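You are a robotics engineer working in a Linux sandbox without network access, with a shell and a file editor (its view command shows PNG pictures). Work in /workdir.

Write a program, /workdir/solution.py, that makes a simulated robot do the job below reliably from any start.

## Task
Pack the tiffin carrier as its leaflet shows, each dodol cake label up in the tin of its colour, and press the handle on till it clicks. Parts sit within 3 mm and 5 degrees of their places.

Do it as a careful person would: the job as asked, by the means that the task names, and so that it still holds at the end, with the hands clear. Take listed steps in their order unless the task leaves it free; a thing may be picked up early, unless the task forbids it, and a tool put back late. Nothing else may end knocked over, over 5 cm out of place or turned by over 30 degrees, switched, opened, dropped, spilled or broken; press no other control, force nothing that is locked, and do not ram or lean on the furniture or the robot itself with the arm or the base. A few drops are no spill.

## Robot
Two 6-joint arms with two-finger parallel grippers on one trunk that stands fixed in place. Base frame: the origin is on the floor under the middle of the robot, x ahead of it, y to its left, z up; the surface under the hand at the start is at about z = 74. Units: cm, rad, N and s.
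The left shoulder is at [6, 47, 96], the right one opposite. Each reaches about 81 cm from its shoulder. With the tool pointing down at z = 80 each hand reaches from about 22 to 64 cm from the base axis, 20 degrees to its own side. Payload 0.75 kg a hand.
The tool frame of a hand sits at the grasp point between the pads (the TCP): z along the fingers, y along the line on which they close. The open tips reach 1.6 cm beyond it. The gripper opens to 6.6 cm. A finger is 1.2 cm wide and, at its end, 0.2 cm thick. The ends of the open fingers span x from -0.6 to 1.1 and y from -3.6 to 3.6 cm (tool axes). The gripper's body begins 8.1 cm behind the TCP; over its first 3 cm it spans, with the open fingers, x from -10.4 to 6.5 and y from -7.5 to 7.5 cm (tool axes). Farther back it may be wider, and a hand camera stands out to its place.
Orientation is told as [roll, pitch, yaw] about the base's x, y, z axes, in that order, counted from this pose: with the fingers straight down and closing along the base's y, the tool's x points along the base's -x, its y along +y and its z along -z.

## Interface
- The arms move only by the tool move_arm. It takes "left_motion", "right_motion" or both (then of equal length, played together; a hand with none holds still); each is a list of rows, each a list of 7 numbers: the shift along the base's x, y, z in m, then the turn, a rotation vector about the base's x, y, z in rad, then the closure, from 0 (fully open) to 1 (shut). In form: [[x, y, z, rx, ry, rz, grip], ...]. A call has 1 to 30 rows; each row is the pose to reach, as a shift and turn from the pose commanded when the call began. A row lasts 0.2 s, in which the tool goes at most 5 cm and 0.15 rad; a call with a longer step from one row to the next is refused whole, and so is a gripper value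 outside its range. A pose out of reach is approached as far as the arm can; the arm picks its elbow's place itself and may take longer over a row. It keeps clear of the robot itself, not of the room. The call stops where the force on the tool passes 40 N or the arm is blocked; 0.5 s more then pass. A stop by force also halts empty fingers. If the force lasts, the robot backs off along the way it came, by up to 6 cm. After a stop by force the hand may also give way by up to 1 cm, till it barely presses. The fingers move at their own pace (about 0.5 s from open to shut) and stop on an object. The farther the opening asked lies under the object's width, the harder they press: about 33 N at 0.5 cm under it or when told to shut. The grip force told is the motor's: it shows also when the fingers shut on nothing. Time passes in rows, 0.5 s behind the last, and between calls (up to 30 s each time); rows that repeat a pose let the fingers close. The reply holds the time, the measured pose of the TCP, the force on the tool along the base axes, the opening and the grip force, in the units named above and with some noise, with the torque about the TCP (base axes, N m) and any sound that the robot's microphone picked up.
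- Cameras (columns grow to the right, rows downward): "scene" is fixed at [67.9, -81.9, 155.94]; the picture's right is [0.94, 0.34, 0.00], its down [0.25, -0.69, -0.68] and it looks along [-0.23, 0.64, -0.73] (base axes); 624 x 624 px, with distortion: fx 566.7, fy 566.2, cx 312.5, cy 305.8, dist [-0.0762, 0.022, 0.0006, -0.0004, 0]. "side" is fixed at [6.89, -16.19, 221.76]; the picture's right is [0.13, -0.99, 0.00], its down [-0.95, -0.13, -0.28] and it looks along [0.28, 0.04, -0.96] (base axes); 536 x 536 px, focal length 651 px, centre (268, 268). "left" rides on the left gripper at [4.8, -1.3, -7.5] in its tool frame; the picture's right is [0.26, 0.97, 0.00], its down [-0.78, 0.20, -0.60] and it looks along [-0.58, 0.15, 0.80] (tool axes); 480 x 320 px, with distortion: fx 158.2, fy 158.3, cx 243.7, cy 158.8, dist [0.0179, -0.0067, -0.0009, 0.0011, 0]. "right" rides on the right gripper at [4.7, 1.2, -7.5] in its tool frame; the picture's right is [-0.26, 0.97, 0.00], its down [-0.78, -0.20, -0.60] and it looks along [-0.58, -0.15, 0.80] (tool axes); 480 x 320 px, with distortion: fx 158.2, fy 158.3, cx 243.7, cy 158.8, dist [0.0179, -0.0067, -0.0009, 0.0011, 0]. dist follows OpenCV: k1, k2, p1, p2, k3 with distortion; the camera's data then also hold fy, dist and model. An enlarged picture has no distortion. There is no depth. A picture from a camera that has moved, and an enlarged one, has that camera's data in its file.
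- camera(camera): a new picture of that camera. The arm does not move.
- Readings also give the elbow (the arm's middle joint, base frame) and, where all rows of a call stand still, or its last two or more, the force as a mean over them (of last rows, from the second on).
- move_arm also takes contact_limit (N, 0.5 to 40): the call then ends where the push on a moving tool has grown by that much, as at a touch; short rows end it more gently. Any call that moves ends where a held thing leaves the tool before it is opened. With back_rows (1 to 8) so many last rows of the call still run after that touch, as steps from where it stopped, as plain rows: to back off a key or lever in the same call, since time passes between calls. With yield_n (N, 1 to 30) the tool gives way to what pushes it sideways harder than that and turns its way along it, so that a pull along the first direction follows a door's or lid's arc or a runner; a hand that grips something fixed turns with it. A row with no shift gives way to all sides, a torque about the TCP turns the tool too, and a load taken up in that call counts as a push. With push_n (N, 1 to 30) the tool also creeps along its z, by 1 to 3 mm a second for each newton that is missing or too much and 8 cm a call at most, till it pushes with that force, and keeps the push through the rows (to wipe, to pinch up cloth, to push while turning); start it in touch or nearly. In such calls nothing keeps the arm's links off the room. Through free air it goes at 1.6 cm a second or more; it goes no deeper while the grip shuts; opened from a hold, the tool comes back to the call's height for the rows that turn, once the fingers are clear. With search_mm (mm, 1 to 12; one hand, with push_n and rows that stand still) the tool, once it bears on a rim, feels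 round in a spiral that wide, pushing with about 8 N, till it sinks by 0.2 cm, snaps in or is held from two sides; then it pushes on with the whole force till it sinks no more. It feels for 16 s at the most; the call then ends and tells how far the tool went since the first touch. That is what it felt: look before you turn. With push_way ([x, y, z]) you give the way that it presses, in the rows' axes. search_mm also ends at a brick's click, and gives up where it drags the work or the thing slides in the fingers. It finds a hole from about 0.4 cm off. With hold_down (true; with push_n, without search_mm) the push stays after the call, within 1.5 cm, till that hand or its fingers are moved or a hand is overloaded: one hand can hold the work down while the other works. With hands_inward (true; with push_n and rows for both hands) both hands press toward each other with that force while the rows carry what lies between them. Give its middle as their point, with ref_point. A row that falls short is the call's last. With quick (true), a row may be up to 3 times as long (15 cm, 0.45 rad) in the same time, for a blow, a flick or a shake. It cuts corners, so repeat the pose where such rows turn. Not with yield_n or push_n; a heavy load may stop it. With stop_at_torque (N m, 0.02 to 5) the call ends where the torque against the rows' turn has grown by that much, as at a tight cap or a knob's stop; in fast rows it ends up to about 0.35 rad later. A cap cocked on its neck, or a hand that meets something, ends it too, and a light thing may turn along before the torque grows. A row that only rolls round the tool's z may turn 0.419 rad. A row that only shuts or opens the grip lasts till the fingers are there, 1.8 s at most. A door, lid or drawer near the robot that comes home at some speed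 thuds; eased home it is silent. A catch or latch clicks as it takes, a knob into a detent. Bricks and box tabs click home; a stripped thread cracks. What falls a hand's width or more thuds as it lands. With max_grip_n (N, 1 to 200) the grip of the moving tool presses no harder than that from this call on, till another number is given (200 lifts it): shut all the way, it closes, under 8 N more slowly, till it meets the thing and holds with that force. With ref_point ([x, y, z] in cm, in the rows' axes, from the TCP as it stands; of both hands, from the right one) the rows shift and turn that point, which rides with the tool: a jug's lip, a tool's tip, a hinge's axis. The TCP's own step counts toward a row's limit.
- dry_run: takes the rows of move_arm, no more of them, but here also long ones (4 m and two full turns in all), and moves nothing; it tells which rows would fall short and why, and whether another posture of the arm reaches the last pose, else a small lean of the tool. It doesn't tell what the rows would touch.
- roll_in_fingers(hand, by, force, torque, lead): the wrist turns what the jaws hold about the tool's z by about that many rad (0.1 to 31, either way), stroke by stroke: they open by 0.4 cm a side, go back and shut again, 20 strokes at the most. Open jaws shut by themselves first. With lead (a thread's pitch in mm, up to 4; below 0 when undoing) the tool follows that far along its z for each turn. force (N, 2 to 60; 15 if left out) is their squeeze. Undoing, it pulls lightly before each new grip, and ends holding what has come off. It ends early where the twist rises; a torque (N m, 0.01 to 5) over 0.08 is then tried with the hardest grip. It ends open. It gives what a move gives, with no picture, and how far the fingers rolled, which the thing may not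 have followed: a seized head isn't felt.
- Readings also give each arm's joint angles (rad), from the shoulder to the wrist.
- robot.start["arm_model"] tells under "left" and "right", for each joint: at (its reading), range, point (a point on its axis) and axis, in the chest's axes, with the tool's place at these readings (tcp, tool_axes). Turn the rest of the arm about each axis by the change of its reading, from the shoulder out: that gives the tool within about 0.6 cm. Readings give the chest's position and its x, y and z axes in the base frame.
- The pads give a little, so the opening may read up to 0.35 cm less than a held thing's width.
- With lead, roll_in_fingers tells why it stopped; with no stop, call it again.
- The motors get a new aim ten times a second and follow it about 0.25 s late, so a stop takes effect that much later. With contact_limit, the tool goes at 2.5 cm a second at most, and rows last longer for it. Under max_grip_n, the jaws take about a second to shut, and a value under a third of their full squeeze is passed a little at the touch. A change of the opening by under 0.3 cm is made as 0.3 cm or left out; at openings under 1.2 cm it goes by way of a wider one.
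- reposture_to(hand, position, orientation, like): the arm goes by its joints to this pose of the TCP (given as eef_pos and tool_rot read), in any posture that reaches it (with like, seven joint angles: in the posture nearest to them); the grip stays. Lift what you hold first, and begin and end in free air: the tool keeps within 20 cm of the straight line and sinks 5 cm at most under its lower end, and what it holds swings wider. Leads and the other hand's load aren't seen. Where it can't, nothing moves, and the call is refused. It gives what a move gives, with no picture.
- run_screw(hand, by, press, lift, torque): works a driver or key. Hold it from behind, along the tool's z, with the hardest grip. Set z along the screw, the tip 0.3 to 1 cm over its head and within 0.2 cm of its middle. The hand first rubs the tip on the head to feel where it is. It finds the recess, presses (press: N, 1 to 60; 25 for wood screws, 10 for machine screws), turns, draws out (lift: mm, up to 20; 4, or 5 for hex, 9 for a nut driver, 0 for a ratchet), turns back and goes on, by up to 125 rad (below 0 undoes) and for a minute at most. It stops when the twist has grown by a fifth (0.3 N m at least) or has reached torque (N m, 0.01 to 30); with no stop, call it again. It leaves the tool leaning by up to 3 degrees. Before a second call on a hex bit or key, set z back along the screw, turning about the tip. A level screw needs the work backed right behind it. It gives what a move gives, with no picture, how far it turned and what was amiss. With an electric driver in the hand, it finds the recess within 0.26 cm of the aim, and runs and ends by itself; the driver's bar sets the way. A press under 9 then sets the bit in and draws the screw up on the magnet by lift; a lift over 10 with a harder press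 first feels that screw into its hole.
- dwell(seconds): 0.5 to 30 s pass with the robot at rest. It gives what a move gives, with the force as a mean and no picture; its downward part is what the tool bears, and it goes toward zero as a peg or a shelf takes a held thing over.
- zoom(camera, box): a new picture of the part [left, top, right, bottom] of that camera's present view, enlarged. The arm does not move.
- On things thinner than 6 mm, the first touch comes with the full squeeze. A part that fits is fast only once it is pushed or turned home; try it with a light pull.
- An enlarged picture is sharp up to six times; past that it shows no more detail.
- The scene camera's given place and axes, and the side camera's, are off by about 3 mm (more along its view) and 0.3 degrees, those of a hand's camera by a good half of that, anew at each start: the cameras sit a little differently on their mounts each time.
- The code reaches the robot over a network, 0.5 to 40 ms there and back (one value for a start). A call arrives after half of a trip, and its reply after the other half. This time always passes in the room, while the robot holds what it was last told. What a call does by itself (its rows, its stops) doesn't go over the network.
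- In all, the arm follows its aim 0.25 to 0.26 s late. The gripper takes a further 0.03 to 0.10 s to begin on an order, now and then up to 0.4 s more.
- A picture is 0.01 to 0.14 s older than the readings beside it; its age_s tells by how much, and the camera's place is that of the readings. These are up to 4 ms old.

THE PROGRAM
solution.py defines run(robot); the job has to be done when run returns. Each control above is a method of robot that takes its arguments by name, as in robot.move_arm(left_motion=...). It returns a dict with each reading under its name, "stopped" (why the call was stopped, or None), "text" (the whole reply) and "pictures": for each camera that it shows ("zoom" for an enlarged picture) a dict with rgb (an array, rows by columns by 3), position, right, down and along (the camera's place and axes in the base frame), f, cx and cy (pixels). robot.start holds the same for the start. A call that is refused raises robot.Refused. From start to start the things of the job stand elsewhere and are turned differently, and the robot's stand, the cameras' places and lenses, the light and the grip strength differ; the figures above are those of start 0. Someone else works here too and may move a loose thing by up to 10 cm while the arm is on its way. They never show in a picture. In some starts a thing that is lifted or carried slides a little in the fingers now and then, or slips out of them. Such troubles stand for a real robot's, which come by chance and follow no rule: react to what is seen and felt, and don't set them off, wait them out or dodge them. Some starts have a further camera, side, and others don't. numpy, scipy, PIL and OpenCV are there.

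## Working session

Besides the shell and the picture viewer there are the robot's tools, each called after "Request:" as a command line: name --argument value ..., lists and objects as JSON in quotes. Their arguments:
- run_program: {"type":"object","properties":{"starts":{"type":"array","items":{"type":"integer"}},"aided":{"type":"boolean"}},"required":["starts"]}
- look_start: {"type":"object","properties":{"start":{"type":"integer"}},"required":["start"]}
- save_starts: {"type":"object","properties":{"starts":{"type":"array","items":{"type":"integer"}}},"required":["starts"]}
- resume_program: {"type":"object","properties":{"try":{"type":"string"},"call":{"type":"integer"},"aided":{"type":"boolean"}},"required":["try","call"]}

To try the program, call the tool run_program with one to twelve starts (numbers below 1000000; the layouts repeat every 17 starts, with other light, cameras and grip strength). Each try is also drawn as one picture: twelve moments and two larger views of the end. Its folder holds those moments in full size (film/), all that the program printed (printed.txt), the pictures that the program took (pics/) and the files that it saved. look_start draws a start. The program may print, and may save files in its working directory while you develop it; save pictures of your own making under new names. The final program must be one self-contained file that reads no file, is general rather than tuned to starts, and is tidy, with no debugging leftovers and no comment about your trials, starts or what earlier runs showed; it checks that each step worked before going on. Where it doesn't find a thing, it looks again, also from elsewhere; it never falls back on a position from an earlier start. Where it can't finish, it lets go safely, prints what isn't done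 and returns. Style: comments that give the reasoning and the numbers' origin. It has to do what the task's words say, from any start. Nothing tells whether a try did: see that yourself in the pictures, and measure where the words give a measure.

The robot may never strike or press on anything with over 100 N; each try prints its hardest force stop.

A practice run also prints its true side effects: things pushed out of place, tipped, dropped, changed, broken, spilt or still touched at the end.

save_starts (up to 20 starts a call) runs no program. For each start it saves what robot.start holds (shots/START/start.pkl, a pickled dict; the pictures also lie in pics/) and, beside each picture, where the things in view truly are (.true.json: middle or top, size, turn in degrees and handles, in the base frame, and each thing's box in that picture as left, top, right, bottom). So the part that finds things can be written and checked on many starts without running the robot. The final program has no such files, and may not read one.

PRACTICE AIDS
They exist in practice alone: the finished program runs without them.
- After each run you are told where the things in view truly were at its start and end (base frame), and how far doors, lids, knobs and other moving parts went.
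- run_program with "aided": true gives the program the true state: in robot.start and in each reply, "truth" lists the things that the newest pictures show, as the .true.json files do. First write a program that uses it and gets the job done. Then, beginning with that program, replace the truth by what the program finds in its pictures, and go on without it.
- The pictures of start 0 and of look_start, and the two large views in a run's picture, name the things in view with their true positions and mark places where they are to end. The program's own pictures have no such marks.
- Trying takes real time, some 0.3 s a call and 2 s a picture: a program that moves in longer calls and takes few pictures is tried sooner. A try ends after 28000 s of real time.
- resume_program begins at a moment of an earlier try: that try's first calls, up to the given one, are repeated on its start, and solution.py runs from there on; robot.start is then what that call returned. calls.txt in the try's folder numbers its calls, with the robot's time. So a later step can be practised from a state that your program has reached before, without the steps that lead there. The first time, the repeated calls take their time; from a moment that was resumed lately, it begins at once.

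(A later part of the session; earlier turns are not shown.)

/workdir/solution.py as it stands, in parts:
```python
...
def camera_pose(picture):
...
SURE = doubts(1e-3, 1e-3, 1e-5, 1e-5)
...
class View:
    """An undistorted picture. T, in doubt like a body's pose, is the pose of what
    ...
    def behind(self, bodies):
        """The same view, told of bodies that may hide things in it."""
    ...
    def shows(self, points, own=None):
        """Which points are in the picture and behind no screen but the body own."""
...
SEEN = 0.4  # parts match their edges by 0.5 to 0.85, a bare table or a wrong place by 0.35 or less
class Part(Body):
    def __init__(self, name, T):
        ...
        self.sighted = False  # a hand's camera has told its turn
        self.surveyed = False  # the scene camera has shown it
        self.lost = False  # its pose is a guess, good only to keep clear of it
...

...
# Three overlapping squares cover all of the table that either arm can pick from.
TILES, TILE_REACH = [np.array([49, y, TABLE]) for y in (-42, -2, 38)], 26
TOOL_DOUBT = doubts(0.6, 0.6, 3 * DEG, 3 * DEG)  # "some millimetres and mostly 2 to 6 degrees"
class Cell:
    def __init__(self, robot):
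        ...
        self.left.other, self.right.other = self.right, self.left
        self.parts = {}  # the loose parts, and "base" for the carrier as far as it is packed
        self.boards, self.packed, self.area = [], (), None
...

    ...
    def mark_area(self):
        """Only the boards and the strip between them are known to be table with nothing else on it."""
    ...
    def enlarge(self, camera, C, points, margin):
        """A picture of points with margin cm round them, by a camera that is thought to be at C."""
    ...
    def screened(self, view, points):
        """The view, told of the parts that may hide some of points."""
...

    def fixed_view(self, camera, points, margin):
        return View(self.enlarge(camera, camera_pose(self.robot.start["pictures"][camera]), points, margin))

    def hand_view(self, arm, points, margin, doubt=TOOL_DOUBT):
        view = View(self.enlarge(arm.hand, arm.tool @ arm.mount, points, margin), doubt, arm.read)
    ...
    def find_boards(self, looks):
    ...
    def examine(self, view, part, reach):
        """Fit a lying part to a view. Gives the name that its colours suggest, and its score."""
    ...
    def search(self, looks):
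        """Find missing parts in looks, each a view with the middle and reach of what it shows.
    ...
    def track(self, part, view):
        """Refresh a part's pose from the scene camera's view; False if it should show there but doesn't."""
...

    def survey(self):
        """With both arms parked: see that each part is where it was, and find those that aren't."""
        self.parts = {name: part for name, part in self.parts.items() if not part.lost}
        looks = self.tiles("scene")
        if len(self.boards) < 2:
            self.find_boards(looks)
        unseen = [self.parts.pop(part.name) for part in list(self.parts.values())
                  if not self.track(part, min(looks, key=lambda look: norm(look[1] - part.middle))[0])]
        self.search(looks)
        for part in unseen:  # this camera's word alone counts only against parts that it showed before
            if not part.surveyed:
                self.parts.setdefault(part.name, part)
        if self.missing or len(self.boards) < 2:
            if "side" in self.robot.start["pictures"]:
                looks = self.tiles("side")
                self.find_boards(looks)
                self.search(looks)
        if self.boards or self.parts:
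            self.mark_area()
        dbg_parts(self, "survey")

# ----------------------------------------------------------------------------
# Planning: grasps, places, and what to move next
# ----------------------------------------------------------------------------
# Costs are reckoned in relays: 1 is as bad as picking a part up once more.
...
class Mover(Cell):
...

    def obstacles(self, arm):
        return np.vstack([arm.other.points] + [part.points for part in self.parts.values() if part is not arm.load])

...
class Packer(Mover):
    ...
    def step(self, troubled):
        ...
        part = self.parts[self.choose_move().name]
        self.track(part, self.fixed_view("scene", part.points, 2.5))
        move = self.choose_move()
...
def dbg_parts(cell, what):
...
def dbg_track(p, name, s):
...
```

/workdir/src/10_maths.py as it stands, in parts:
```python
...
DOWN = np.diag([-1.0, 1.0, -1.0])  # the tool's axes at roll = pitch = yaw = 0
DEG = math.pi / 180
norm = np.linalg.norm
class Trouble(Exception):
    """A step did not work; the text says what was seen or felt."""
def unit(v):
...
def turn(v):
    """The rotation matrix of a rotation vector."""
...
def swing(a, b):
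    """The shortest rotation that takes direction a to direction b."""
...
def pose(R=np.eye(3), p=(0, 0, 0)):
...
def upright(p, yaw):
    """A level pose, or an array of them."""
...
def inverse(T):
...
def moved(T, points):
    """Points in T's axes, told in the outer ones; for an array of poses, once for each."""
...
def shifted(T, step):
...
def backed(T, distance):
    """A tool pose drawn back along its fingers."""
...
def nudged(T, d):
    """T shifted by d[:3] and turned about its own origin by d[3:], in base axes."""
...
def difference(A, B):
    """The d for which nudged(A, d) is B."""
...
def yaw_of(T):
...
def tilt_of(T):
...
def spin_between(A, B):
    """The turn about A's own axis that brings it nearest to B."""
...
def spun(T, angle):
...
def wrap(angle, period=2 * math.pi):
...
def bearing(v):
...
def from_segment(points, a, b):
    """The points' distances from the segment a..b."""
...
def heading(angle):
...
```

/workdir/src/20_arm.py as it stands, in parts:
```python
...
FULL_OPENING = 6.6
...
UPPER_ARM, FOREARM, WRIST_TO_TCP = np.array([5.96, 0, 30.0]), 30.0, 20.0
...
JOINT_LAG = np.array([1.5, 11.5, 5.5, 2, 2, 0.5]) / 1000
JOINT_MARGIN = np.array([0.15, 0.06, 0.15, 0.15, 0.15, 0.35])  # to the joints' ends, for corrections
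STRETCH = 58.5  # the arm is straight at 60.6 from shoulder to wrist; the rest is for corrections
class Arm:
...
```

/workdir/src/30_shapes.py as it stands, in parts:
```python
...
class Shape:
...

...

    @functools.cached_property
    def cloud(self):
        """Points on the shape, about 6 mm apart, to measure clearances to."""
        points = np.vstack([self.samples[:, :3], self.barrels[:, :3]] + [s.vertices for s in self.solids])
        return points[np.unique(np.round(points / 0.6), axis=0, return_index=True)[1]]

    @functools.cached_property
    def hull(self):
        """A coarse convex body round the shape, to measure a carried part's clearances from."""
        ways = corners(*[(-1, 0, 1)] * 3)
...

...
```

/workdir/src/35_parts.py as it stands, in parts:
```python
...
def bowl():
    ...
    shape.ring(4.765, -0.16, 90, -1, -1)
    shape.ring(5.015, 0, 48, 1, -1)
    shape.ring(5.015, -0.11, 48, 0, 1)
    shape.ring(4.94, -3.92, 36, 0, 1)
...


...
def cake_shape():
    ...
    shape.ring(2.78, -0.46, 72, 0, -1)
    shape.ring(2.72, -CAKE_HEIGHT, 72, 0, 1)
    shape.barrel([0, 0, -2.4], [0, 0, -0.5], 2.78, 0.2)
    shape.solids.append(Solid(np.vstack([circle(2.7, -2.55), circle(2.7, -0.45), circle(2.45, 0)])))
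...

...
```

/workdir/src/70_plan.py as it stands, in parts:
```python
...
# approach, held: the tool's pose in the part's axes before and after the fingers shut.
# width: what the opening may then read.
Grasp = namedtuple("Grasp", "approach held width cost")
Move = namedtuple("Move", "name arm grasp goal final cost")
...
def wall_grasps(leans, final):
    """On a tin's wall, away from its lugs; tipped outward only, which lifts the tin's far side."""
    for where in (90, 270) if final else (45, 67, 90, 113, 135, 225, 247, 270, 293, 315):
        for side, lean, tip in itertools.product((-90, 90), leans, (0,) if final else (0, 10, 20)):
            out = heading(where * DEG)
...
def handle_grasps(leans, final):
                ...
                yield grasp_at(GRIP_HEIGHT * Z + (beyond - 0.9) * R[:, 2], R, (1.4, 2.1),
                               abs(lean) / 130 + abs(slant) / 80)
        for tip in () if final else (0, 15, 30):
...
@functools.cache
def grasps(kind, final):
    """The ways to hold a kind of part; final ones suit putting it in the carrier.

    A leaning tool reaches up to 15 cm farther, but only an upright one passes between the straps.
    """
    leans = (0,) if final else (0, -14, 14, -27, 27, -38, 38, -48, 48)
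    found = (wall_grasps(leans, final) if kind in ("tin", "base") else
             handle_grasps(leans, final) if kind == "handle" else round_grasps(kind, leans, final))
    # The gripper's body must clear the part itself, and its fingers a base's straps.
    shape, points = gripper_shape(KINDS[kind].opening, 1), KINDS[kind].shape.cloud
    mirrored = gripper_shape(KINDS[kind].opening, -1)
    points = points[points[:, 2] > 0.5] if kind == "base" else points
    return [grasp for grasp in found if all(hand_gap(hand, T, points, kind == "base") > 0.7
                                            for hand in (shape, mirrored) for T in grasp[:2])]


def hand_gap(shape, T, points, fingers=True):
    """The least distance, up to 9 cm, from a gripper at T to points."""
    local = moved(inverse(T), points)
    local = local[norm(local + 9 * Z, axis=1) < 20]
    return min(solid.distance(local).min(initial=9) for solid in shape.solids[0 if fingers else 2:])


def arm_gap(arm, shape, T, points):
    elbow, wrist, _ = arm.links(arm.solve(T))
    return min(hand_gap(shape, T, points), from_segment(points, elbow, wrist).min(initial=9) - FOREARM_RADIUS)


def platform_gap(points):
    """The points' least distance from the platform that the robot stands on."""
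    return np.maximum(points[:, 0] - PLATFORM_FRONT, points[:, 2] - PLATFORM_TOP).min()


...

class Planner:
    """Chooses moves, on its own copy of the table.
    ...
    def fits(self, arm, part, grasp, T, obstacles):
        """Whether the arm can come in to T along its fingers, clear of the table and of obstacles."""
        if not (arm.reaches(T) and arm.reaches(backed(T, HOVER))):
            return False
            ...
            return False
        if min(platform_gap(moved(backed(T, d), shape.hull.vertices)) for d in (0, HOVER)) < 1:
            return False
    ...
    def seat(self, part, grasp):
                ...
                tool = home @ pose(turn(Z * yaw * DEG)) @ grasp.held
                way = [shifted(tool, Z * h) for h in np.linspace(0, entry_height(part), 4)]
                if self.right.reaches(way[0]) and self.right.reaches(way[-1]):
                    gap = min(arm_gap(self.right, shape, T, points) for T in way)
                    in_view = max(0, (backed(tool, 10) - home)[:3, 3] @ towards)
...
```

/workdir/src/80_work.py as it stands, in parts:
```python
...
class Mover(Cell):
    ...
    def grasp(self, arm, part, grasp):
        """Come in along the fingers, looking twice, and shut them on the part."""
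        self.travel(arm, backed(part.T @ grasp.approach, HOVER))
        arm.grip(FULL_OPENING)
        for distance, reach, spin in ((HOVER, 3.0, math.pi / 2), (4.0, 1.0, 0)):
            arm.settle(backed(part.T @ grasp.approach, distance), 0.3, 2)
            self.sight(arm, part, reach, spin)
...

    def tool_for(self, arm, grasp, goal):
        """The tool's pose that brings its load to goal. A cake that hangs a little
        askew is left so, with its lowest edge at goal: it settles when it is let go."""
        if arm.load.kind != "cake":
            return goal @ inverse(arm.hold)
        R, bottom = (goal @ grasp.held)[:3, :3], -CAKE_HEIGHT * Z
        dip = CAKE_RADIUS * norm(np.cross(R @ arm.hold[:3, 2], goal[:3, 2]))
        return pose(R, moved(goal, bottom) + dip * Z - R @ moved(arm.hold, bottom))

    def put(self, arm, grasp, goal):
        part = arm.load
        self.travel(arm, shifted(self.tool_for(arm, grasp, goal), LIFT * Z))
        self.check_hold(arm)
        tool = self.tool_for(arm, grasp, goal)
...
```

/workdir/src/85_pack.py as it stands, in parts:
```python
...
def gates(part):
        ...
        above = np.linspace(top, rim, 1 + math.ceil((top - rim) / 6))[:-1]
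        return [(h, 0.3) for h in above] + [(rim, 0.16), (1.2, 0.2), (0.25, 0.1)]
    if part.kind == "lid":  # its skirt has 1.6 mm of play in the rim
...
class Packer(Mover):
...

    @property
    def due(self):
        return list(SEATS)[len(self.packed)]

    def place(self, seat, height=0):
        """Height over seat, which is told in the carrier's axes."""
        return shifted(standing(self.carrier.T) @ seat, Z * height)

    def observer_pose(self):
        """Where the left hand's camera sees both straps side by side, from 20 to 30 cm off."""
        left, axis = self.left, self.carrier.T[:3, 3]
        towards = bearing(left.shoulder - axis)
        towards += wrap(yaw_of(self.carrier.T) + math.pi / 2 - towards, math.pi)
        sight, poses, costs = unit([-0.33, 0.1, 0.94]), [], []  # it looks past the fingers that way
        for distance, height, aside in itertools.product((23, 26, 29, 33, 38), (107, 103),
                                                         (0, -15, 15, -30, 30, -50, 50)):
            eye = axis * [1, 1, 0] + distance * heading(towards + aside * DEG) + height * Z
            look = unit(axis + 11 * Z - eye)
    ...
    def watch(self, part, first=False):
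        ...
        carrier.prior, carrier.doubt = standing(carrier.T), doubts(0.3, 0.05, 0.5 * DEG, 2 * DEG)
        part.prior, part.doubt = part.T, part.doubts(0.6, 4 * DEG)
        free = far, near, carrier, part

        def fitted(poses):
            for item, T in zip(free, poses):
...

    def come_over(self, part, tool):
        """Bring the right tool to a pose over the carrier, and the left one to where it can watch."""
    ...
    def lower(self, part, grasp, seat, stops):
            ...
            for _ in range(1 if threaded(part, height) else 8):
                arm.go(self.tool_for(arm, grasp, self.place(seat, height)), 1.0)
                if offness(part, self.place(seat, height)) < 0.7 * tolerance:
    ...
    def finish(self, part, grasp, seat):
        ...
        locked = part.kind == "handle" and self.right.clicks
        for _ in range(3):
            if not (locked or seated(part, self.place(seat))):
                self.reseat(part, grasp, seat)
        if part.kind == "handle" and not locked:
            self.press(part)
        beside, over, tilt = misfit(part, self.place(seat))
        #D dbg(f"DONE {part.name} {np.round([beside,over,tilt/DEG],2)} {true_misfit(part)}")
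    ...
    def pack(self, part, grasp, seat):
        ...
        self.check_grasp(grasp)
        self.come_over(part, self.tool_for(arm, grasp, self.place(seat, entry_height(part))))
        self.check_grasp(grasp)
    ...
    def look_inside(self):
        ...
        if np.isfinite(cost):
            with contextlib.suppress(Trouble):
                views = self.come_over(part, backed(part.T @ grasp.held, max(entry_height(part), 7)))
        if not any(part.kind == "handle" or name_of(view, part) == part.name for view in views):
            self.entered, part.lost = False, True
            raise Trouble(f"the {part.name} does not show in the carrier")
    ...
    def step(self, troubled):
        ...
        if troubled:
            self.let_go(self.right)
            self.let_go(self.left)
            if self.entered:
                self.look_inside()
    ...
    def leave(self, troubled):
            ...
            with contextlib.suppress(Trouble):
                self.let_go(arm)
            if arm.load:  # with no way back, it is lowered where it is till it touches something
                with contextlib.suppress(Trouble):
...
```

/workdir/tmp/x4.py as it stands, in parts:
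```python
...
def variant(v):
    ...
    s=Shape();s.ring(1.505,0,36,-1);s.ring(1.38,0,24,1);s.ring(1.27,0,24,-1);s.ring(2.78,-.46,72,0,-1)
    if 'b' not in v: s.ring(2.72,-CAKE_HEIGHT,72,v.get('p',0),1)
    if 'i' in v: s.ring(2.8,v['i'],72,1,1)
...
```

```bash
cd /workdir; cat > tmp/x7.py <<'E'
exec(open('/workdir/tmp/lib.py').read())
from scipy.spatial import cKDTree
def segd(a,b,c,d): return from_segment(np.linspace(a,b,25),c,d).min()
for run in sys.argv[1:]:
    L=[e for e in load('/workdir/runs/'+run) if e[0]!='tag']
    class RB: start=L[0][2]
    c=Cell(RB);out=[]
    for i,(n,kw,r) in enumerate(L):
        if n!='move_arm': continue
        for a in c.arms: a.note(r)
        if norm(c.left.read[:3,3]-c.right.read[:3,3])>45: continue
        g=min(arm_gap(a,a.shape,a.tool,a.other.points) for a in c.arms)
        S={}
        for a in c.arms:
            e,w,_=a.links(a.angles);T=a.read;S[a.hand]=dict(f=(e,w),w=(w,backed(T,9)[:3,3]),t=(backed(T,9)[:3,3],T[:3,3]))
        d={k+m:segd(*S['left'][k],*S['right'][m]) for k in 'fwt' for m in 'fwt'};k=min(d,key=d.get)
        out.append((round(g,1),i,'MEET' if 'other arm' in r['text'] else '',k,round(d[k],1)))
    print(run[-3:],sorted(o for o in out if not o[2])[:3],[o for o in out if o[2]][:4])
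E
python tmp/x7.py 013_start{101,103,104,105,106,107,108,109} | sed 's/np.float64//g'
```

```text
101 [((-0.0), 426, '', 'tf', (8.2)), ((0.8), 424, '', 'tf', (9.4)), ((0.8), 425, '', 'tf', (9.4))] [((-0.2), 419, 'MEET', 'tw', (6.3)), ((-0.1), 420, 'MEET', 'tw', (6.4)), ((0.0), 421, 'MEET', 'tw', (6.4)), ((-0.1), 422, 'MEET', 'tw', (6.4))]
103 [((2.1), 224, '', 'tt', (12.6)), ((2.2), 221, '', 'tt', (12.6)), ((2.2), 227, '', 'tw', (12.6))] []
104 [((4.2), 443, '', 'tt', (13.9)), ((4.2), 449, '', 'tw', (13.7)), ((4.2), 450, '', 'tw', (13.7))] []
105 [((0.1), 917, '', 'tw', (6.2)), ((0.1), 918, '', 'tw', (6.2)), ((0.1), 940, '', 'tt', (6.1))] [((0.2), 837, 'MEET', 'tw', (6.2)), ((0.2), 838, 'MEET', 'tw', (6.2)), ((0.2), 839, 'MEET', 'tw', (6.2)), ((0.2), 840, 'MEET', 'tw', (6.2))]
106 [((0.7), 263, '', 'tt', (11.9)), ((0.7), 266, '', 'tt', (11.7)), ((1.1), 390, '', 'tt', (12.0))] []
107 [((1.4), 311, '', 'tt', (12.8)), ((1.5), 276, '', 'tt', (12.2)), ((1.5), 279, '', 'tt', (12.2))] []
108 [((1.0), 673, '', 'tw', (15.0)), ((2.6), 668, '', 'tw', (13.1)), ((2.9), 667, '', 'tw', (13.1))] []
109 [((1.1), 166, '', 'tt', (12.2)), ((1.2), 163, '', 'tt', (12.1)), ((1.2), 297, '', 'tt', (12.2))] []
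```

```bash
cd /workdir; cat > tmp/x8.py <<'E'
exec(open('/workdir/tmp/lib.py').read())
P=KINDS['base'].shape.cloud;P=P[P[:,2]>.5]
def gaps(g,side):
    n,f=gripper_shape(2.8,side),gripper_shape(6.6,side)
    a=min(hand_gap(n,backed(g.approach,d),P) for d in np.arange(0,5,1));b=min(hand_gap(f,backed(g.approach,d),P) for d in np.arange(4,20,1));c=min(hand_gap(n,backed(g.held,d),P) for d in np.arange(0,20,1))
    return min(a,b),c
for lean in (0,14,-14,27,-27,38,-38,48,-48):
    row=''
    for where in (45,67,90,113,135):
        out=heading(where*DEG);row+=' |%d:'%where
        for tip in (0,10,20):
            g=grasp_at(WALL*out-1.3*math.cos(lean*DEG)*Z,tool_axes(where+90,lean),(0,1),0,np.cross(Z,out)*tip*DEG)
            a,c=gaps(g,-1);row+=' %4.1f'%a
        row+=' h%4.1f'%c
    print('%3d'%lean,row)
E
python tmp/x8.py
```

```text
  0  |45: -0.9 -0.6 -0.0 h-0.9 |67: -0.9  0.1  1.4 h-0.9 |90:  0.8  2.0  2.3 h 0.8 |113:  0.7  1.1  1.7 h 0.7 |135: -0.5 -0.3  0.3 h-0.5
 14  |45: -0.6 -0.6  0.4 h-0.6 |67: -1.0  0.4  1.5 h-1.0 |90: -1.0 -0.8  0.2 h-1.0 |113: -1.0 -1.1 -1.0 h-1.0 |135: -2.5 -1.0 -1.1 h-2.5
-14  |45: -2.5 -1.0 -1.1 h-2.5 |67: -1.0 -1.1 -0.5 h-1.0 |90: -1.0 -0.5  0.8 h-0.7 |113: -0.8  0.8  1.6 h-0.8 |135: -1.4  0.2  1.6 h-1.4
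 27  |45:  0.9  1.2  1.2 h 0.9 |67: -1.0  0.3  1.4 h-1.0 |90: -1.0 -1.0 -0.4 h-1.0 |113: -1.0 -1.1 -1.0 h-1.0 |135: -1.4 -1.1 -1.1 h-1.4
-27  |45: -1.8 -1.1 -1.1 h-1.8 |67: -1.0 -1.1 -1.0 h-1.0 |90: -1.0 -1.0 -0.3 h-1.0 |113: -1.0  0.3  1.4 h-1.0 |135: -1.0  0.3  2.0 h-1.0
 38  |45:  0.9  1.9  2.7 h 0.9 |67: -0.9  0.2  1.2 h-0.9 |90: -1.0 -1.0 -0.4 h-1.0 |113: -1.0 -1.1 -1.0 h-1.0 |135: -0.8 -0.9 -1.1 h-0.8
-38  |45: -0.9 -1.0 -1.1 h-0.9 |67: -1.0 -1.1 -1.0 h-1.0 |90: -1.0 -1.0 -0.4 h-1.0 |113: -0.9  0.2  1.2 h-0.9 |135:  0.9  1.0  2.6 h 0.9
 48  |45:  0.9  2.0  2.8 h 0.9 |67: -0.4  0.3  1.2 h-0.4 |90: -0.7 -0.7 -0.4 h-0.5 |113: -1.0 -1.1 -0.8 h-1.0 |135: -0.9 -0.9 -1.0 h-0.9
-48  |45: -1.9 -0.7 -1.0 h-1.9 |67: -1.0 -1.1 -0.9 h-1.0 |90: -0.9 -0.9 -0.4 h-0.9 |113: -0.9  0.3  1.2 h-0.9 |135:  0.9  2.0  2.8 h 0.9
```

```bash
cd /workdir; cat > tmp/x9.py <<'E'
exec(open('/workdir/tmp/lib.py').read())
S0=pickle.load(open('/workdir/shots/0/start.pkl','rb'))
class RB: start=S0
c=Cell(RB)
cams=[np.array(pickle.load(open(f,'rb'))['pictures']['scene']['position']) for f in sorted(glob.glob('/workdir/shots/*/start.pkl'))]
G=corners(np.arange(28,63,2.),np.arange(-50,48,2.),[76])
def hidden(arm,T,eye):
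    e,w,_=arm.links(arm.solve(T));cube=corners(*[(-3.2,3.2)]*3)
    h=arm.shape.hides(moved(inverse(T),G),moved(inverse(T),eye),.5)
    for a,b in((arm.shoulder,e),(e,w)): h|=Solid(np.vstack([cube+a,cube+b])).hides(G,eye,0)
    return h
def P(arm,ang,r,z): return pose(turn(Z*-(ang*DEG-.5)*arm.side)@DOWN,arm.shoulder*[1,1,0]+r*heading(-arm.side*ang*DEG)+z*Z)
C=[(80,27.5,104),(90,34,96),(100,34,100),(120,40,100),(0,22,104),(-45,27,104),(-90,27,104),(-90,45,100),(-135,40,100)]
H={a.hand:np.array([[hidden(a,P(a,*k),eye) for k in C] for eye in cams]) for a in c.arms}
now=(H['left'][:,0]|H['right'][:,0]).mean(1);print('now',np.sort(now)[::-1][:24].round(2))
for ks in ([0,1],[0,2],[0,3],[0,4],[0,5],[0,6],[0,7],[0,8],[0,3,6]):
    b=np.array([min((H['left'][i,k]|H['right'][i,m]).mean() for k in ks for m in ks) for i in range(len(cams))]);print([C[k] for k in ks[1:]],np.sort(b)[::-1][:14].round(2))
E
python tmp/x9.py
```

```text
now [0.45 0.45 0.45 0.43 0.41 0.35 0.27 0.12 0.11 0.1  0.08 0.06 0.03 0.02 0.02 0.02 0.02 0.02 0.02 0.   0.   0.   0.   0.  ]
[(90, 34, 96)] [0.45 0.42 0.41 0.36 0.34 0.24 0.15 0.02 0.01 0.01 0.01 0.   0.   0.  ]
[(100, 34, 100)] [0.45 0.44 0.37 0.37 0.34 0.22 0.12 0.01 0.01 0.   0.   0.   0.   0.  ]
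[(120, 40, 100)] [0.44 0.31 0.3  0.17 0.13 0.06 0.01 0.   0.   0.   0.   0.   0.   0.  ]
[(0, 22, 104)] [0.4  0.29 0.27 0.25 0.25 0.25 0.22 0.12 0.11 0.1  0.08 0.03 0.03 0.02]
[(-45, 27, 104)] [0.39 0.35 0.3  0.3  0.28 0.28 0.27 0.12 0.11 0.1  0.08 0.03 0.02 0.02]
[(-90, 27, 104)] [0.43 0.41 0.35 0.29 0.26 0.26 0.18 0.05 0.04 0.02 0.01 0.   0.   0.  ]
[(-90, 45, 100)] [0.41 0.24 0.14 0.1  0.08 0.06 0.05 0.01 0.   0.   0.   0.   0.   0.  ]
[(-135, 40, 100)] [0.27 0.16 0.11 0.07 0.05 0.02 0.   0.   0.   0.   0.   0.   0.   0.  ]
[(120, 40, 100), (-90, 27, 104)] [0.43 0.31 0.3  0.17 0.13 0.06 0.01 0.   0.   0.   0.   0.   0.   0.  ]
```

```bash
cd /workdir; cat tmp/ed.py; cp -r src tmp/src_013; cat > tmp/e1.py <<'E'
from ed import *
# ---- arm
sub(20,'''JOINT_MARGIN = np.array([0.15, 0.06, 0.15, 0.15, 0.15, 0.35])''','''JOINT_MARGIN = np.array([0.15, 0.07, 0.15, 0.3, 0.25, 0.35])''')
sub(20,'''    @property
    def points(self):
        """Points on the hand and the arm's links, for the other arm to keep clear of."""
        elbow, wrist, _ = self.links(self.angles)
        bones = np.vstack([np.linspace(self.shoulder, elbow, 8), np.linspace(elbow, wrist, 8)])
        return np.vstack([moved(self.tool, self.shape.cloud)]
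                         + [bones + FOREARM_RADIUS * k * way for way in (X, Y, Z) for k in (-1, 1)])
''','''    @property
    def points(self):
        """Points on the hand and the arm's links, for the other arm to keep clear of."""
        elbow, wrist, _ = self.links(self.angles)
        bones = np.vstack([np.linspace(self.shoulder, elbow, 8), np.linspace(elbow, wrist, 12)])
        return np.vstack([moved(self.tool, self.shape.hedge)]
                         + [bones + FOREARM_RADIUS * k * way for way in (X, Y, Z) for k in (-1, 1)])

    @property
    def body(self):
        """The arm as it may hide things from a fixed camera."""
        shape, block = Shape(), corners(*[(-FOREARM_RADIUS, FOREARM_RADIUS)] * 3)
        joints = self.shoulder, *self.links(self.angles)[:2]
        shape.solids = [Solid(np.vstack([block + a, block + b])) for a, b in zip(joints, joints[1:])]
        shape.solids += [Solid(moved(self.tool, solid.vertices)) for solid in self.shape.solids]
        return Body(shape, np.eye(4))
''')
subdef(20,'follow','''    def posture(self, T, near):
        """Joint angles for T or, at the edge of the reach, for a pose just inside it.

        A row out of reach ends its call, and at a nearly straight elbow the joints' friction reads as 40 N.
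        """
        inward = unit(self.shoulder - backed(T, WRIST_TO_TCP)[:3, 3])
        T = shifted(T, inward * max(self.stretch(T) - STRETCH - 0.7, 0))
        return self.solve(T, near).clip(self.limits[:, 0] + 0.04, self.limits[:, 1] - 0.04)

    def follow(self, path, rest=2, **options):
        """Go through the poses of path, one to a row, and stay for rest more rows."""
        path = [nudged(T, -self.error) for T in list(path) + [path[-1]] * rest]
        while path:
            q = self.solve(self.read, self.angles)
            origin, rows = self.links(q + JOINT_LAG * self.trailing)[2], [np.zeros(6)]
            # A call takes 30 rows of up to 5 cm and 0.15 rad; its rotation vectors must not wrap at half a turn.
            while path and len(rows) < 28 and norm(rows[-1][3:]) < 2.2:
                aim = path.pop(0)
                ahead = self.posture(aim, q)
                # A joint counts as having turned round once it is to go back by 2 mrad.
                self.trailing = np.clip(self.trailing + (ahead - q) / 0.001, -1, 1)
                q = ahead
                row = difference(origin, self.links(q + JOINT_LAG * self.trailing)[2])
                count = math.ceil(max(norm((row - rows[-1])[:3]) / 4.9, norm((row - rows[-1])[3:]) / 0.145, 1))
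                rows += list(np.linspace(rows[-1], row, count + 1)[1:])
            self.command([[*map(float, row[:3] / 100), *map(float, row[3:]), self.closure] for row in rows[1:31]],
                         **options)
            # The tool comes to rest up to 2 cm off its command; a push moves it by design.
            short = difference(self.read, aim)
            if not options and max(norm(short[:3]) / 4, norm(short[3:]) / 0.35) > 1:
                raise Trouble(f"the {self.hand} arm fell {norm(short[:3]):.0f} cm short")
''')
# ---- shapes
sub(30,'''    @functools.cached_property
    def hull(self):''','''    @functools.cached_property
    def hedge(self):
        """Points 2 cm apart or less all over the bodies of a shape that has no edges."""
        points = np.vstack([np.linspace(a, b, 7) for solid in self.solids
                            for a, b in itertools.combinations(solid.vertices, 2)])
        return points[np.unique(np.round(points / 1.5), axis=0, return_index=True)[1]]

    @functools.cached_property
    def hull(self):''')
sub(35,'''    shape.ring(2.72, -CAKE_HEIGHT, 72, 0, 1)
''','''    shape.ring(2.72, -CAKE_HEIGHT, 24, 0, 1)
    shape.ring(2.72, -CAKE_HEIGHT, 72, -1, 1)  # the wrapper gleams along its lower edge
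''')
E
cd tmp && python e1.py; cd ..; sed -i "s/    if 'b' not in v: s.ring(2.72,-CAKE_HEIGHT,72,v.get('p',0),1)/&\n    if 'n' in v: s.ring(2.72,-CAKE_HEIGHT,v['n'],0,1)/" tmp/x4.py;  export OMP_NUM_THREADS=1 OPENBLAS_NUM_THREADS=1; python tmp/x4.py "[dict(p=-1,t=2,n=24),dict(p=-1,t=2,n=24,o=1),dict(p=-1,t=2,n=48),dict(p=-1,t=1,n=24,o=1)]"; python - <<'E'
exec(open('/workdir/tmp/lib.py').read())
print(len(gripper_shape(6.6,1).hedge))
E
```

```text
def sub(f,a,b):
    f='/workdir/src/'+[g for g in __import__('os').listdir('/workdir/src') if g.startswith(str(f))][0]
    s=open(f).read();assert s.count(a)==1,(f,s.count(a),a);open(f,'w').write(s.replace(a,b))
def subdef(f,name,new):
    """replace a whole def (top level or method)"""
    import re
    f='/workdir/src/'+[g for g in __import__('os').listdir('/workdir/src') if g.startswith(str(f))][0]
    L=open(f).read().split('\n');i=[k for k,l in enumerate(L) if re.match(r'( {4})?def %s[(]'%name,l)];assert len(i)==1,(name,i);i=i[0]
    ind=len(L[i])-len(L[i].lstrip());j=i+1
    while j<len(L) and (not L[j].strip() or len(L[j])-len(L[j].lstrip())>ind): j+=1
    while not L[j-1].strip(): j-=1
    L[i:j]=new.strip('\n').split('\n') if new else []
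    open(f,'w').write('\n'.join(L))
{p: -1, t: 2, n: 24}                   n29 mean [0.02 0.01 0.08] rms 0.119 max 0.23 z 0.11 tilt 0.6 | n30 mean [ 0.07 -0.    0.02] rms 0.107 max 0.19 z 0.05 tilt 1.0
{p: -1, t: 2, n: 24, o: 1}           n29 mean [0.01 0.01 0.09] rms 0.108 max 0.24 z 0.11 tilt 0.6 | n30 mean [0.06 0.   0.02] rms 0.102 max 0.19 z 0.05 tilt 1.0
{p: -1, t: 2, n: 48}                   n29 mean [0.02 0.   0.08] rms 0.117 max 0.22 z 0.11 tilt 0.7 | n30 mean [ 0.07 -0.    0.02] rms 0.107 max 0.19 z 0.05 tilt 1.0
{p: -1, t: 1, n: 24, o: 1}           n29 mean [0.01 0.01 0.09] rms 0.100 max 0.20 z 0.12 tilt 0.2 | n30 mean [0.05 0.01 0.03] rms 0.098 max 0.20 z 0.05 tilt 0.3
370
```

```bash
cd /workdir; cat > tmp/e1.py <<'E'
from ed import *
sub(35,"    shape.ring(5.015, 0, 48, 1, -1)\n","    shape.ring(5.015, 0, 36, 1, -1)\n")
# ---- plan
sub(70,'''# width: what the opening may then read.
Grasp = namedtuple("Grasp", "approach held width cost")''','''# width: what the opening may then read. hover: how far back the first look is taken.
Grasp = namedtuple("Grasp", "approach held width cost hover", defaults=[HOVER])''')
sub(70,'''    for where in (90, 270) if final else (45, 67, 90, 113, 135, 225, 247, 270, 293, 315):
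''','''    for where in (90, 270) if final else np.add.outer((90, 270), (-58, -45, -23, 0, 23, 45, 58)).flat:
''')
sub(70,'''                               abs(lean) / 130 + abs(slant) / 80)''','''                               abs(lean) / (260 if final else 130) + abs(slant) / 80)''')
subdef(70,'grasps','''def grasps(kind, final):
    """The ways to hold a kind of part; final ones suit putting it in the carrier.

    A leaning tool reaches up to 15 cm farther, but only an upright one passes between the straps. The
    handle is packed with a level tool, and there the lean spares the wrist a bend of over 90 degrees.
    """
    leans = (0, -14, 14, -27, 27, -38, 38, -48, 48)[:9 if not final else 7 if kind == "handle" else 1]
    found = (wall_grasps(leans, final) if kind in ("tin", "base") else
             handle_grasps(leans, final) if kind == "handle" else round_grasps(kind, leans, final))
    points, opening = KINDS[kind].shape.cloud, KINDS[kind].opening
    if kind == "base":
        return list(filter(None, (past_straps(grasp, points[points[:, 2] > 0.5], opening) for grasp in found)))
    return [grasp for grasp in found if all(hand_gap(gripper_shape(opening, side), T, points, False) > 0.7
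                                            for side in (-1, 1) for T in grasp[:2])]


def past_straps(grasp, straps, opening):
    """A grasp on the base if the gripper clears its straps all the way in and out, priced by that room.

    Till the first look the tool may be 2.5 cm off, so that look is taken from where it has 3 cm.
    """
    def gaps(T, opening, distances):
        return [min(hand_gap(gripper_shape(opening, side), backed(T, d), straps) for side in (-1, 1)) for d in distances]

    if min(gaps(grasp.held, opening, range(0, 20, 2))) < 0.7:
        return None
    distances = np.arange(3.0, 22, 1.5)
    wide = gaps(grasp.approach, FULL_OPENING, distances)
    least = min(wide + gaps(grasp.approach, opening, range(3)))
    hover = max(d + 1.5 for d, gap in zip(distances, wide) if gap < 3 or d < HOVER)
    return grasp._replace(cost=grasp.cost + 0.3 * max(2.5 - least, 0), hover=hover) if least > 1.2 else None
''')
sub(70,"        if not (arm.reaches(T) and arm.reaches(backed(T, HOVER))):","        if not (arm.reaches(T) and arm.reaches(backed(T, grasp.hover))):")
sub(70,"for d in (0, HOVER)) < 1:","for d in (0, grasp.hover)) < 1:")
sub(70,'''                way = [shifted(tool, Z * h) for h in np.linspace(0, entry_height(part), 4)]
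                if self.right.reaches(way[0]) and self.right.reaches(way[-1]):
''','''                way = way_in(part, tool)
                if all(self.right.reaches(T) for T in way):
''')
sub(70,'''class Planner:''','''def way_in(part, tool):
    """Poses that the right tool passes on its way to the pose tool, where part is seated, and away from it."""
    return [backed(tool, 7 if part.kind == "handle" else 2)] + [
        shifted(tool, Z * height) for height in np.linspace(0, entry_height(part), 4)]


class Planner:''')
# ---- work
sub(80,'''        self.travel(arm, backed(part.T @ grasp.approach, HOVER))
        arm.grip(FULL_OPENING)
        for distance, reach, spin in ((HOVER, 3.0, math.pi / 2), (4.0, 1.0, 0)):
''','''        self.travel(arm, backed(part.T @ grasp.approach, grasp.hover))
        arm.grip(FULL_OPENING)
        for distance, reach, spin in ((grasp.hover, 3.0, math.pi / 2), (4.0, 1.0, 0)):
''')
subdef(80,'tool_for','''    def tool_for(self, arm, grasp, goal):
        """The tool's pose that brings its load to goal.

        A cake that hangs a little askew is left so, and so is any part if levelling it takes the
        arm out of reach. Its lowest edge then comes to goal's foot, and it settles when it is let go.
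        """
        tool, part = goal @ inverse(arm.hold), arm.load
        if part.kind != "cake" and arm.reaches(tool, STRETCH + 0.5, 0.05):
            return tool
        R = (goal @ grasp.held)[:3, :3]
        off = moved(goal, part.footprint) - moved(arm.hold, part.footprint) @ R.T
        return pose(R, [*off.mean(0)[:2], off[:, 2].max()])
''')
subdef(80,'park','''    def park(self, *arms):
        """The hands go back beside the trunk, where they hide least from the fixed cameras."""
        for arm in arms or self.arms:
            goal = pose(turn(Z * -0.9 * arm.side) @ DOWN, [11, 20 * arm.side, 104])
            if norm((arm.read - goal)[:3, 3]) > 3:
                self.travel(arm, goal)
            if arm.closure and not arm.load:
                arm.grip(FULL_OPENING)
''')
# ---- pack
sub(85,"[(rim, 0.16), (1.2, 0.2), (0.25, 0.1)]","[(rim, 0.16), (1.2, 0.2), (0.1, 0.09)]")
subdef(85,'seated','''def seated(part, goal, tries):
    """The task allows 3 mm and 5 degrees. The pictures tell a cake's place in its tin to 0.5 mm, and the tin
    has 1 mm of play; each try that has failed makes do with more. Other parts centre themselves if they lie flat."""
    beside, over, tilt = misfit(part, goal)
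    if part.kind == "cake":
        return beside < 0.16 + 0.02 * tries and over < 0.4
    return beside < 0.35 and abs(over) < 0.35 and tilt < 3.5 * DEG
''')
subdef(85,'observer_pose','''    def observer_pose(self, part, tool):
        """Where the left hand's camera sees both straps side by side, from 20 to 30 cm off,
        and much of part while the right tool takes it to the pose tool."""
        left, right, axis = self.left, self.right, self.carrier.T[:3, 3]
        way, hold = way_in(part, tool), inverse(right.tool) @ part.T if right.load else inverse(tool) @ part.T
        held = moved(hold, part.shape.cloud[::3])
        towards = bearing(left.shoulder - axis)
        towards += wrap(yaw_of(self.carrier.T) + math.pi / 2 - towards, math.pi)
        sight, poses, costs = unit([-0.33, 0.1, 0.94]), [], []  # it looks past the fingers that way
        for distance, height, aside in itertools.product((23, 26, 29, 33, 38), (107, 103),
                                                         (0, -15, 15, -30, 30, -50, 50)):
            eye = axis * [1, 1, 0] + distance * heading(towards + aside * DEG) + height * Z
            hidden = np.mean([right.shape.hides(held, moved(inverse(T), eye), 0.3) for T in way[1:]])
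            look = unit(axis + 11 * Z - eye)
            for roll in np.arange(0, 360, 20) * DEG:
                R = turn(look * roll) @ swing(sight, look)
                poses.append(pose(R, eye - R @ left.mount[:3, 3]))
                costs.append(0.06 * distance - 0.02 * height + abs(aside) / 100 + 1.5 * hidden)
        points = np.vstack([self.obstacles(left)] + [moved(T, right.shape.hedge) for T in way[:2]])
        for k, in by_cost(left.effort(np.array(poses)) + costs, len(poses)):
            if left.reaches(poses[k]) and self.room(left, poses[k], points) > 2.9:
                return poses[k]
        raise Trouble("the left hand's camera cannot get a view of the carrier")
''')
sub(85,'''        part.prior, part.doubt = part.T, part.doubts(0.6, 4 * DEG)
        free''','''        part.prior, part.doubt = part.T, part.doubts(0.6, 4 * DEG)
        if part.kind == "cake":  # it hangs within about 2 degrees of level, which is closer than its edges tell
            part.prior, part.doubt = upright(part.T[:3, 3], yaw_of(part.T)), part.doubts(0.6, 1.5 * DEG)
        free''')
subdef(85,'come_over','''    def come_over(self, part, tool, height):
        """Bring the right tool to height over its pose at part's seat, and the left one to where it can watch."""
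        self.travel(self.right, shifted(tool, Z * height))
        self.entered = True
        self.travel(self.left, self.observer_pose(part, tool))
        return self.watch(part, first=True)
''')
sub(85,'''inverse(right.tool) @ part.T if right.load else inverse(tool) @ part.T''','''inverse(right.tool if right.load else tool) @ part.T''')
subdef(85,'let_go','''    def back_off(self, arm):
        """After trouble: open fingers that carry nothing, and get clear of the table or the carrier."""
        if not arm.load:
            if arm.closure == 1:  # inside a tin there is room for little more than a cake's width
                arm.grip(arm.opening + 0.5 if arm.opening > 5 else min(arm.opening + 2.5, 4.5))
            if arm.closure or arm.tool[2, 3] < TABLE + 10:
                arm.go(backed(arm.tool, 3), 1.5)
        if arm is self.right and self.entered:
            self.withdraw()

    def put_back(self, arm):
        if arm.load:
            self.entered = False
            self.park(arm.other)
            self.put(arm, *self.taken)
''')
subdef(85,'lower','''    def steer(self, part, grasp, goal, tolerance):
        """Correct by the readings till the held part is well within tolerance of goal."""
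        arm = self.right
        for k in range(8):
            tool, over = self.tool_for(arm, grasp, goal), misfit(part, goal)[1]
            if k and abs(over) < 0.15:  # if it rests on something, each correction would press it harder
                tool[2, 3] = arm.tool[2, 3]
            arm.go(tool, 1.0)
            if offness(part, goal) < 0.7 * tolerance:
                break

    def lower(self, part, grasp, seat, stops):
        """Lower the held part to seat, correcting by sight at each of stops; let go and look."""
        arm, k, tries = self.right, 0, 0
        for _ in range(len(stops) + 20):
            height, tolerance = stops[k]
            if threaded(part, height):  # against the straps, corrections would only wind the arm up
                arm.go(self.tool_for(arm, grasp, self.place(seat, height)), 1.0)
            else:
                self.steer(part, grasp, self.place(seat, height), tolerance)
            self.watch(part)
            _, over, tilt = misfit(part, self.place(seat, height))
            #D dbg(f"  gate {k} h={height:.1f} {_:.2f} {over:.2f} t{tilt/DEG:.1f} c{tilt_of(self.carrier.T)/DEG:.1f}")
            if threaded(part, height) and (over > 0.7 or tilt > 7 * DEG):  # caught on a strap
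                k, tries = max(k - 1, 0), 0
            elif offness(part, self.place(seat, height)) < tolerance * (1 + tries / 4):
                k, tries = k + 1, 0
            else:
                tries += 1
            if k == len(stops):
                break
        else:
            raise Trouble(f"the {part.name} does not line up with the carrier")
        if part.kind != "cake":  # a further move would put a cake 1 mm off again; it is let go where it is
            arm.go(self.tool_for(arm, grasp, self.place(seat, 0 if part.kind == "handle" else -0.2)), 0.4)
        #D dbg(f"  down {np.round(misfit(part,self.place(seat)),2)} {true_misfit(part)}")
        arm.load, part.T = None, self.place(seat)
        arm.grip(arm.opening + 0.55 if part.kind == "cake" else part.sizes.opening)
        arm.go(backed(arm.tool, 2), 0.7)
        self.withdraw()
        self.watch(part)
        #D dbg(f"  released {np.round(misfit(part,self.place(seat)),2)} {true_misfit(part)}")
''')
subdef(85,'reseat','''    def reseat(self, part, grasp, seat, aim):
        """Take a part that lies badly in the carrier once more, and lower it anew to aim."""
        arm = self.right
        if part.round:  # its turn is unknown, and the tool's must be the one that passes the straps
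            part.T = spun(part.T, spin_between(part.T, self.place(seat)))
        arm.grip(2 * CAKE_RADIUS + 0.7 if part.kind == "cake" else part.sizes.opening)
        arm.settle(backed(self.place(seat) @ grasp.held, 4.5), 0.2)
        self.watch(part)
        #D dbg(f"NOTE reseat {np.round(misfit(part,self.place(seat)),2)} {true_misfit(part)}")
        beside, over, _ = misfit(part, self.place(seat))
        # Round a cake that lies farther off there is no room for the fingers.
        if not seated(part, self.place(seat), -1) and (part.kind != "cake" or beside < 0.7):
            self.shut_on(arm, part, grasp)
            arm.load, arm.hold = part, inverse(grasp.held)
            stops = gates(part)
            above = [k for k, (height, _) in enumerate(stops) if height > over + 0.5 * (part.kind != "cake") - 0.2]
            arm.go(shifted(arm.tool, 0.5 * Z), 0.5)
            self.watch(part)
            self.lower(part, grasp, aim, stops[max(above, default=0):])
        self.withdraw()
''')
subdef(85,'press','''    def press(self, handle, seat):
        """Take the perched handle from above and push, harder each time, till it clicks."""
        arm, handle.level = self.right, True
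        handle.T = self.place(seat, misfit(handle, self.place(seat))[1])
        options = [grasp_at(GRIP_HEIGHT * Z, tool_axes(roll), (1.4, 2.1), 0) for roll in (0, 180)]
        self.grasp(arm, handle, min(options, key=lambda option: arm.effort(handle.T @ option.held)))
        for force in PUSHES:
            if not arm.clicks:
                arm.follow([arm.tool], 10, push_n=force)
                #D dbg(f"  press {force} {arm.clicks} z={arm.read[2,3]:.2f} o={arm.opening} {true_misfit(handle)}")
        arm.follow([arm.tool], 10, push_n=2)  # opened under load, the tool would jump down
        arm.grip(handle.sizes.opening)
        arm.go(backed(arm.tool, 7), 1.5)
        handle.T = self.place(seat)
        self.watch(handle)
        if not arm.clicks:
            raise Trouble("the handle has not clicked")
''')
sub(85,'''        for _ in range(3):
            if not (locked or seated(part, self.place(seat))):
                self.reseat(part, grasp, seat)
        if part.kind == "handle" and not locked:
            self.press(part)
''','''        aim = seat
        for tries in range(5 if part.kind == "cake" else 3):
            if locked or seated(part, self.place(seat), tries):
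                break
            if part.kind == "cake" and tries:  # it has missed twice, so part of the miss is likely to come again
                aim = shifted(aim, (seat - inverse(standing(self.carrier.T)) @ part.T)[:3, 3] * [0.5, 0.5, 0])
            self.reseat(part, grasp, seat, aim)
        if part.kind == "handle" and not self.right.clicks:
            self.press(part, seat)
''')
sub(85,"        self.come_over(part, self.tool_for(arm, grasp, self.place(seat, entry_height(part))))","        self.come_over(part, self.tool_for(arm, grasp, self.place(seat)), entry_height(part))")
sub(85,"views = self.come_over(part, backed(part.T @ grasp.held, max(entry_height(part), 7)))","views = self.come_over(part, backed(part.T @ grasp.held, 7 * (part.kind == \"handle\")), entry_height(part))")
sub(85,'''            self.let_go(self.right)
            self.let_go(self.left)
            if self.entered:''','''            for arm in (self.right, self.left):
                self.back_off(arm)
                self.put_back(arm)
            if self.entered:''')
sub(85,'''            with contextlib.suppress(Trouble):
                self.let_go(arm)
            if arm.load:''','''            with contextlib.suppress(Trouble):
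                self.back_off(arm)
                self.put_back(arm)
            if arm.load:''')
sub(85,"                    self.let_go(arm)\n","                    self.back_off(arm)\n")
E
cd tmp && python e1.py; cd ..; cat tmp/pp.sh; python - <<'E'
exec(open('/workdir/tmp/lib.py').read());import time
t=time.time()
for k in ('base','tin','handle','cake'): print(k,len(grasps(k,False)),len(grasps(k,True)) if k!='base' else '',round(time.time()-t,1))
import collections
print(collections.Counter((round(math.degrees(bearing(g.held[:3,3]+PAD*g.held[:3,2])))%180,round(math.degrees(math.acos(-g.held[2,2]))),g.hover) for g in grasps('base',False)))
E
```

```text
cd /workdir; export OMP_NUM_THREADS=1 OPENBLAS_NUM_THREADS=1; python tmp/p1.py "range(0,17,2)" $1 > tmp/o1.txt 2>&1 & python tmp/p1.py "range(1,17,2)" $1 > tmp/o2.txt 2>&1; wait; cat tmp/o1.txt tmp/o2.txt | sed 's/ YT YC / /; s/ RT RC / /; s/ PT PC LID / /; s/handle/h/g'
base 76  2.1
tin 756 4 2.5
handle 188 68 2.6
cake 216 24 2.6
Counter({(32, 48, np.float64(9.0)): 12, (148, 48, np.float64(9.0)): 12, (45, 48, np.float64(9.0)): 8, (135, 48, np.float64(9.0)): 8, (32, 38, np.float64(9.0)): 6, (45, 38, np.float64(9.0)): 6, (135, 38, np.float64(9.0)): 6, (148, 38, np.float64(9.0)): 6, (90, 0, np.float64(10.5)): 4, (90, 0, np.float64(9.0)): 4, (67, 0, np.float64(10.5)): 2, (113, 0, np.float64(10.5)): 2})
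```

```bash
cd /workdir; time sh tmp/pp.sh | cut -c1-200
```

```text
0 8s pc:r0(57,-42) base:r10(44,-30) GC yt:l26(45,-4) rt:l14(33,-6) pt:l0(33,-3) HANDLE90
2 12s rc:r14(39,-30) base:r20(54,-34) GC pt:l0(53,18) yt:l0(39,0) rt:l0(39,0) pt:l0(39,1) HANDLE90
4 8s gc:r0(36,-31) lid:r0(35,-12~) base:r19(54,-33) GC yt:l26(47,-3) rt:l26(47,-3) pt:r27(38,-31) HANDLE90
6 11s yc:r14(38,-16) h:r1(46,-6) base:r19(45,-28) GC yt:l26(32,1) rt:l0(32,1) pt:l0(30,-3) PT pc:l0(30,-1) PC LID HANDLE90
8 8s lid:r0(54,-40~) h:r19(28,-11) base:r10(44,-28) GC yt:l14(44,0) rt:l0(41,1) pt:l0(30,4) HANDLE90
10 12s rc:r0(35,-30) pc:r38(47,-10~) rc:r0(33,-9) lid:r0(35,-30~) pt:l0(36,24) base:r48(50,-25) GC yt:l0(33,6) rt:l0(33,3) pt:l0(33,-3) HANDLE90
12 9s gc:r0(32,-31) yc:r26(32,-18~) h:r19(27,-5) base:r10(44,-25) GC yt:l0(42,1) rt:l0(42,1) pt:l14(44,0) HANDLE90
14 9s yc:r26(36,-34) h:r14(37,-1) base:r48(47,-25) GC yt:l27(45,-3) rt:l14(45,-3) pt:l26(45,-3) HANDLE90
16 0s pc:r0(53,-30) base:r10(47,-18) GC yt:l38(33,-3) rt:l0(33,-3) pt:l0(33,-3) HANDLE90
1 12s lid:r0(33,-30) base:r10(50,-34) GC yt:l0(41,0) rt:l0(30,-9) pt:l14(30,-9) h:r12(32,-2) HANDLE81
3 13s yc:r0(36,-21) h:r14(36,-8) pt:l0(39,24) base:r48(50,-22) GC yt:l0(36,3) rt:l0(36,3) pt:l0(36,1) PT pc:r14(36,-33) PC LID HANDLE90
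5 7s yc:r38(30,-31) rc:r0(33,-24) base:r10(44,-15) GC yt:l0(29,-3) rt:l0(29,-3) pt:l0(29,-1) HANDLE90
7 4s gc:r0(53,-31) rc:r26(41,-31) base:r10(47,-19) GC yt:l0(32,-1) rt:l0(32,-3) pt:l0(32,-1) HANDLE90
9 2s pc:r0(44,-43) base:r10(50,-31) GC yt:l26(47,-3) rt:l0(36,-1) pt:l0(36,0) HANDLE90
11 1s pc:r0(30,-27) base:r19(42,-15) GC yt:l0(29,3) rt:l0(29,-1) pt:l0(29,-1) HANDLE80
13 7s gc:r38(42,-13) base:r48(53,-31) GC yt:l0(42,1) rt:l0(42,1) pt:l0(33,6) h:r38(31,-2) HANDLE90
15 6s h:r1(32,-17) base:r10(45,-31) GC yt:l26(42,-6) YT yc:r38(45,-13) YC rt:l0(41,0) pt:l0(32,-3) HANDLE90
real	1m33.377s
user	2m36.648s
sys	0m1.481s
```

```bash
cd /workdir; cat > tmp/e1.py <<'E'
from ed import *
sub(60,'''        self.parts = {}  # the loose''','''        self.cameras = [camera for camera in ("scene", "side") if camera in robot.start["pictures"]]
        self.parts = {}  # the loose''')
subdef(60,'fixed_view','''    def fixed_view(self, camera, points, margin):
        picture = self.enlarge(camera, camera_pose(self.robot.start["pictures"][camera]), points, margin)
        return View(picture).behind(arm.body for arm in self.arms)
''')
subdef(60,'track','''    def track(self, part, views):
        """Refresh a part's pose from the first of views that has it in sight; False if it doesn't show there."""
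        before, level = part.T, part.level
        view = next((view for view in views
                     if self.screened(view, part.points).shows(part.points, part).mean() > 0.6), None)
        if view is None:
            return True
        name, score = self.examine(view, part, 1.5)
        #D dbg_track(part, name, score)
        if name not in (part.name, None) or score < SEEN + 0.1 * (name is None):
            part.T, part.level = before, level
            return False
        if part.keyed and part.sighted:  # the hands' cameras tell its turn better
            part.T = spun(part.T, spin_between(part.T, before))
        part.surveyed = True
        return True
''')
subdef(60,'survey','''    def survey(self):
        """With both arms parked: see that each part is where it was, and find those that aren't.

        The scene camera's slant shows colours and tilts best; the side camera is asked for what it can't see.
        """
        self.parts = {name: part for name, part in self.parts.items() if not part.lost}
        tiles, unseen = functools.cache(self.tiles), []
        for camera in self.cameras:
            if len(self.boards) < 2:
                self.find_boards(tiles(camera))
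        for part in list(self.parts.values()):
            nearest = norm(TILES - part.middle, axis=1).argmin()
            if not self.track(part, (tiles(camera)[nearest][0] for camera in self.cameras)):
                unseen.append(self.parts.pop(part.name))
        for camera in self.cameras:
            if self.missing:
                self.search(tiles(camera))
        for part in unseen:  # these cameras' word counts only against parts that they showed before
            if not part.surveyed:
                self.parts.setdefault(part.name, part)
        if self.boards or self.parts:
            self.mark_area()
        #D dbg_parts(self, "survey")
''')
sub(60,"TILES, TILE_REACH = [np.array([49, y, TABLE]) for y in (-42, -2, 38)], 26","TILES, TILE_REACH = corners([49], (-42, -2, 38), [TABLE]), 26")
sub(85,'''self.track(part, self.fixed_view("scene", part.points, 2.5))''','''self.track(part, (self.fixed_view(camera, part.points, 2.5) for camera in self.cameras))''')
sub(50,"# the scene camera has shown it","# a fixed camera has shown it")
E
cd tmp && python e1.py; cd ..; cat build.py; python build.py; cat >> solution.py <<'E'

def real_run(robot):
    c = Packer(robot); c.park()
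    for camera in c.cameras: c.tiles(camera)
    for arm in c.arms:
        c.travel(arm, pose(turn(Z * -0.3 * arm.side) @ DOWN, [35, 22 * arm.side, 102]))
        robot.zoom(camera=arm.hand, box=[0, 0, 480, 320])
        for middle in corners((36, 60), arm.side * np.array([-4, 20, 44]), [TABLE]): c.hand_view(arm, middle[None], 18, SURE)
        c.park()
E
sed -i 's/^    def obstacles(self, arm):/    def obstacles(self, arm):/' solution.py; python -c "import ast;ast.parse(open('solution.py').read())"
```

```text
import glob,sys,re
s=''.join(open(f).read() for f in sorted(glob.glob('/workdir/src/*.py')))
if 'final' in sys.argv: s=re.sub(r'^ *#D .*\n','',s,flags=re.M)
else:
    s=s.replace('#D ','')+open('/workdir/tmp/dev.py').read()
    for extra in sys.argv[1:]: s+=open(extra).read()
compile(s,'solution.py','exec');open('/workdir/solution.py','w').write(s);print(len(s.split('\n')),'lines')
2309 lines
```

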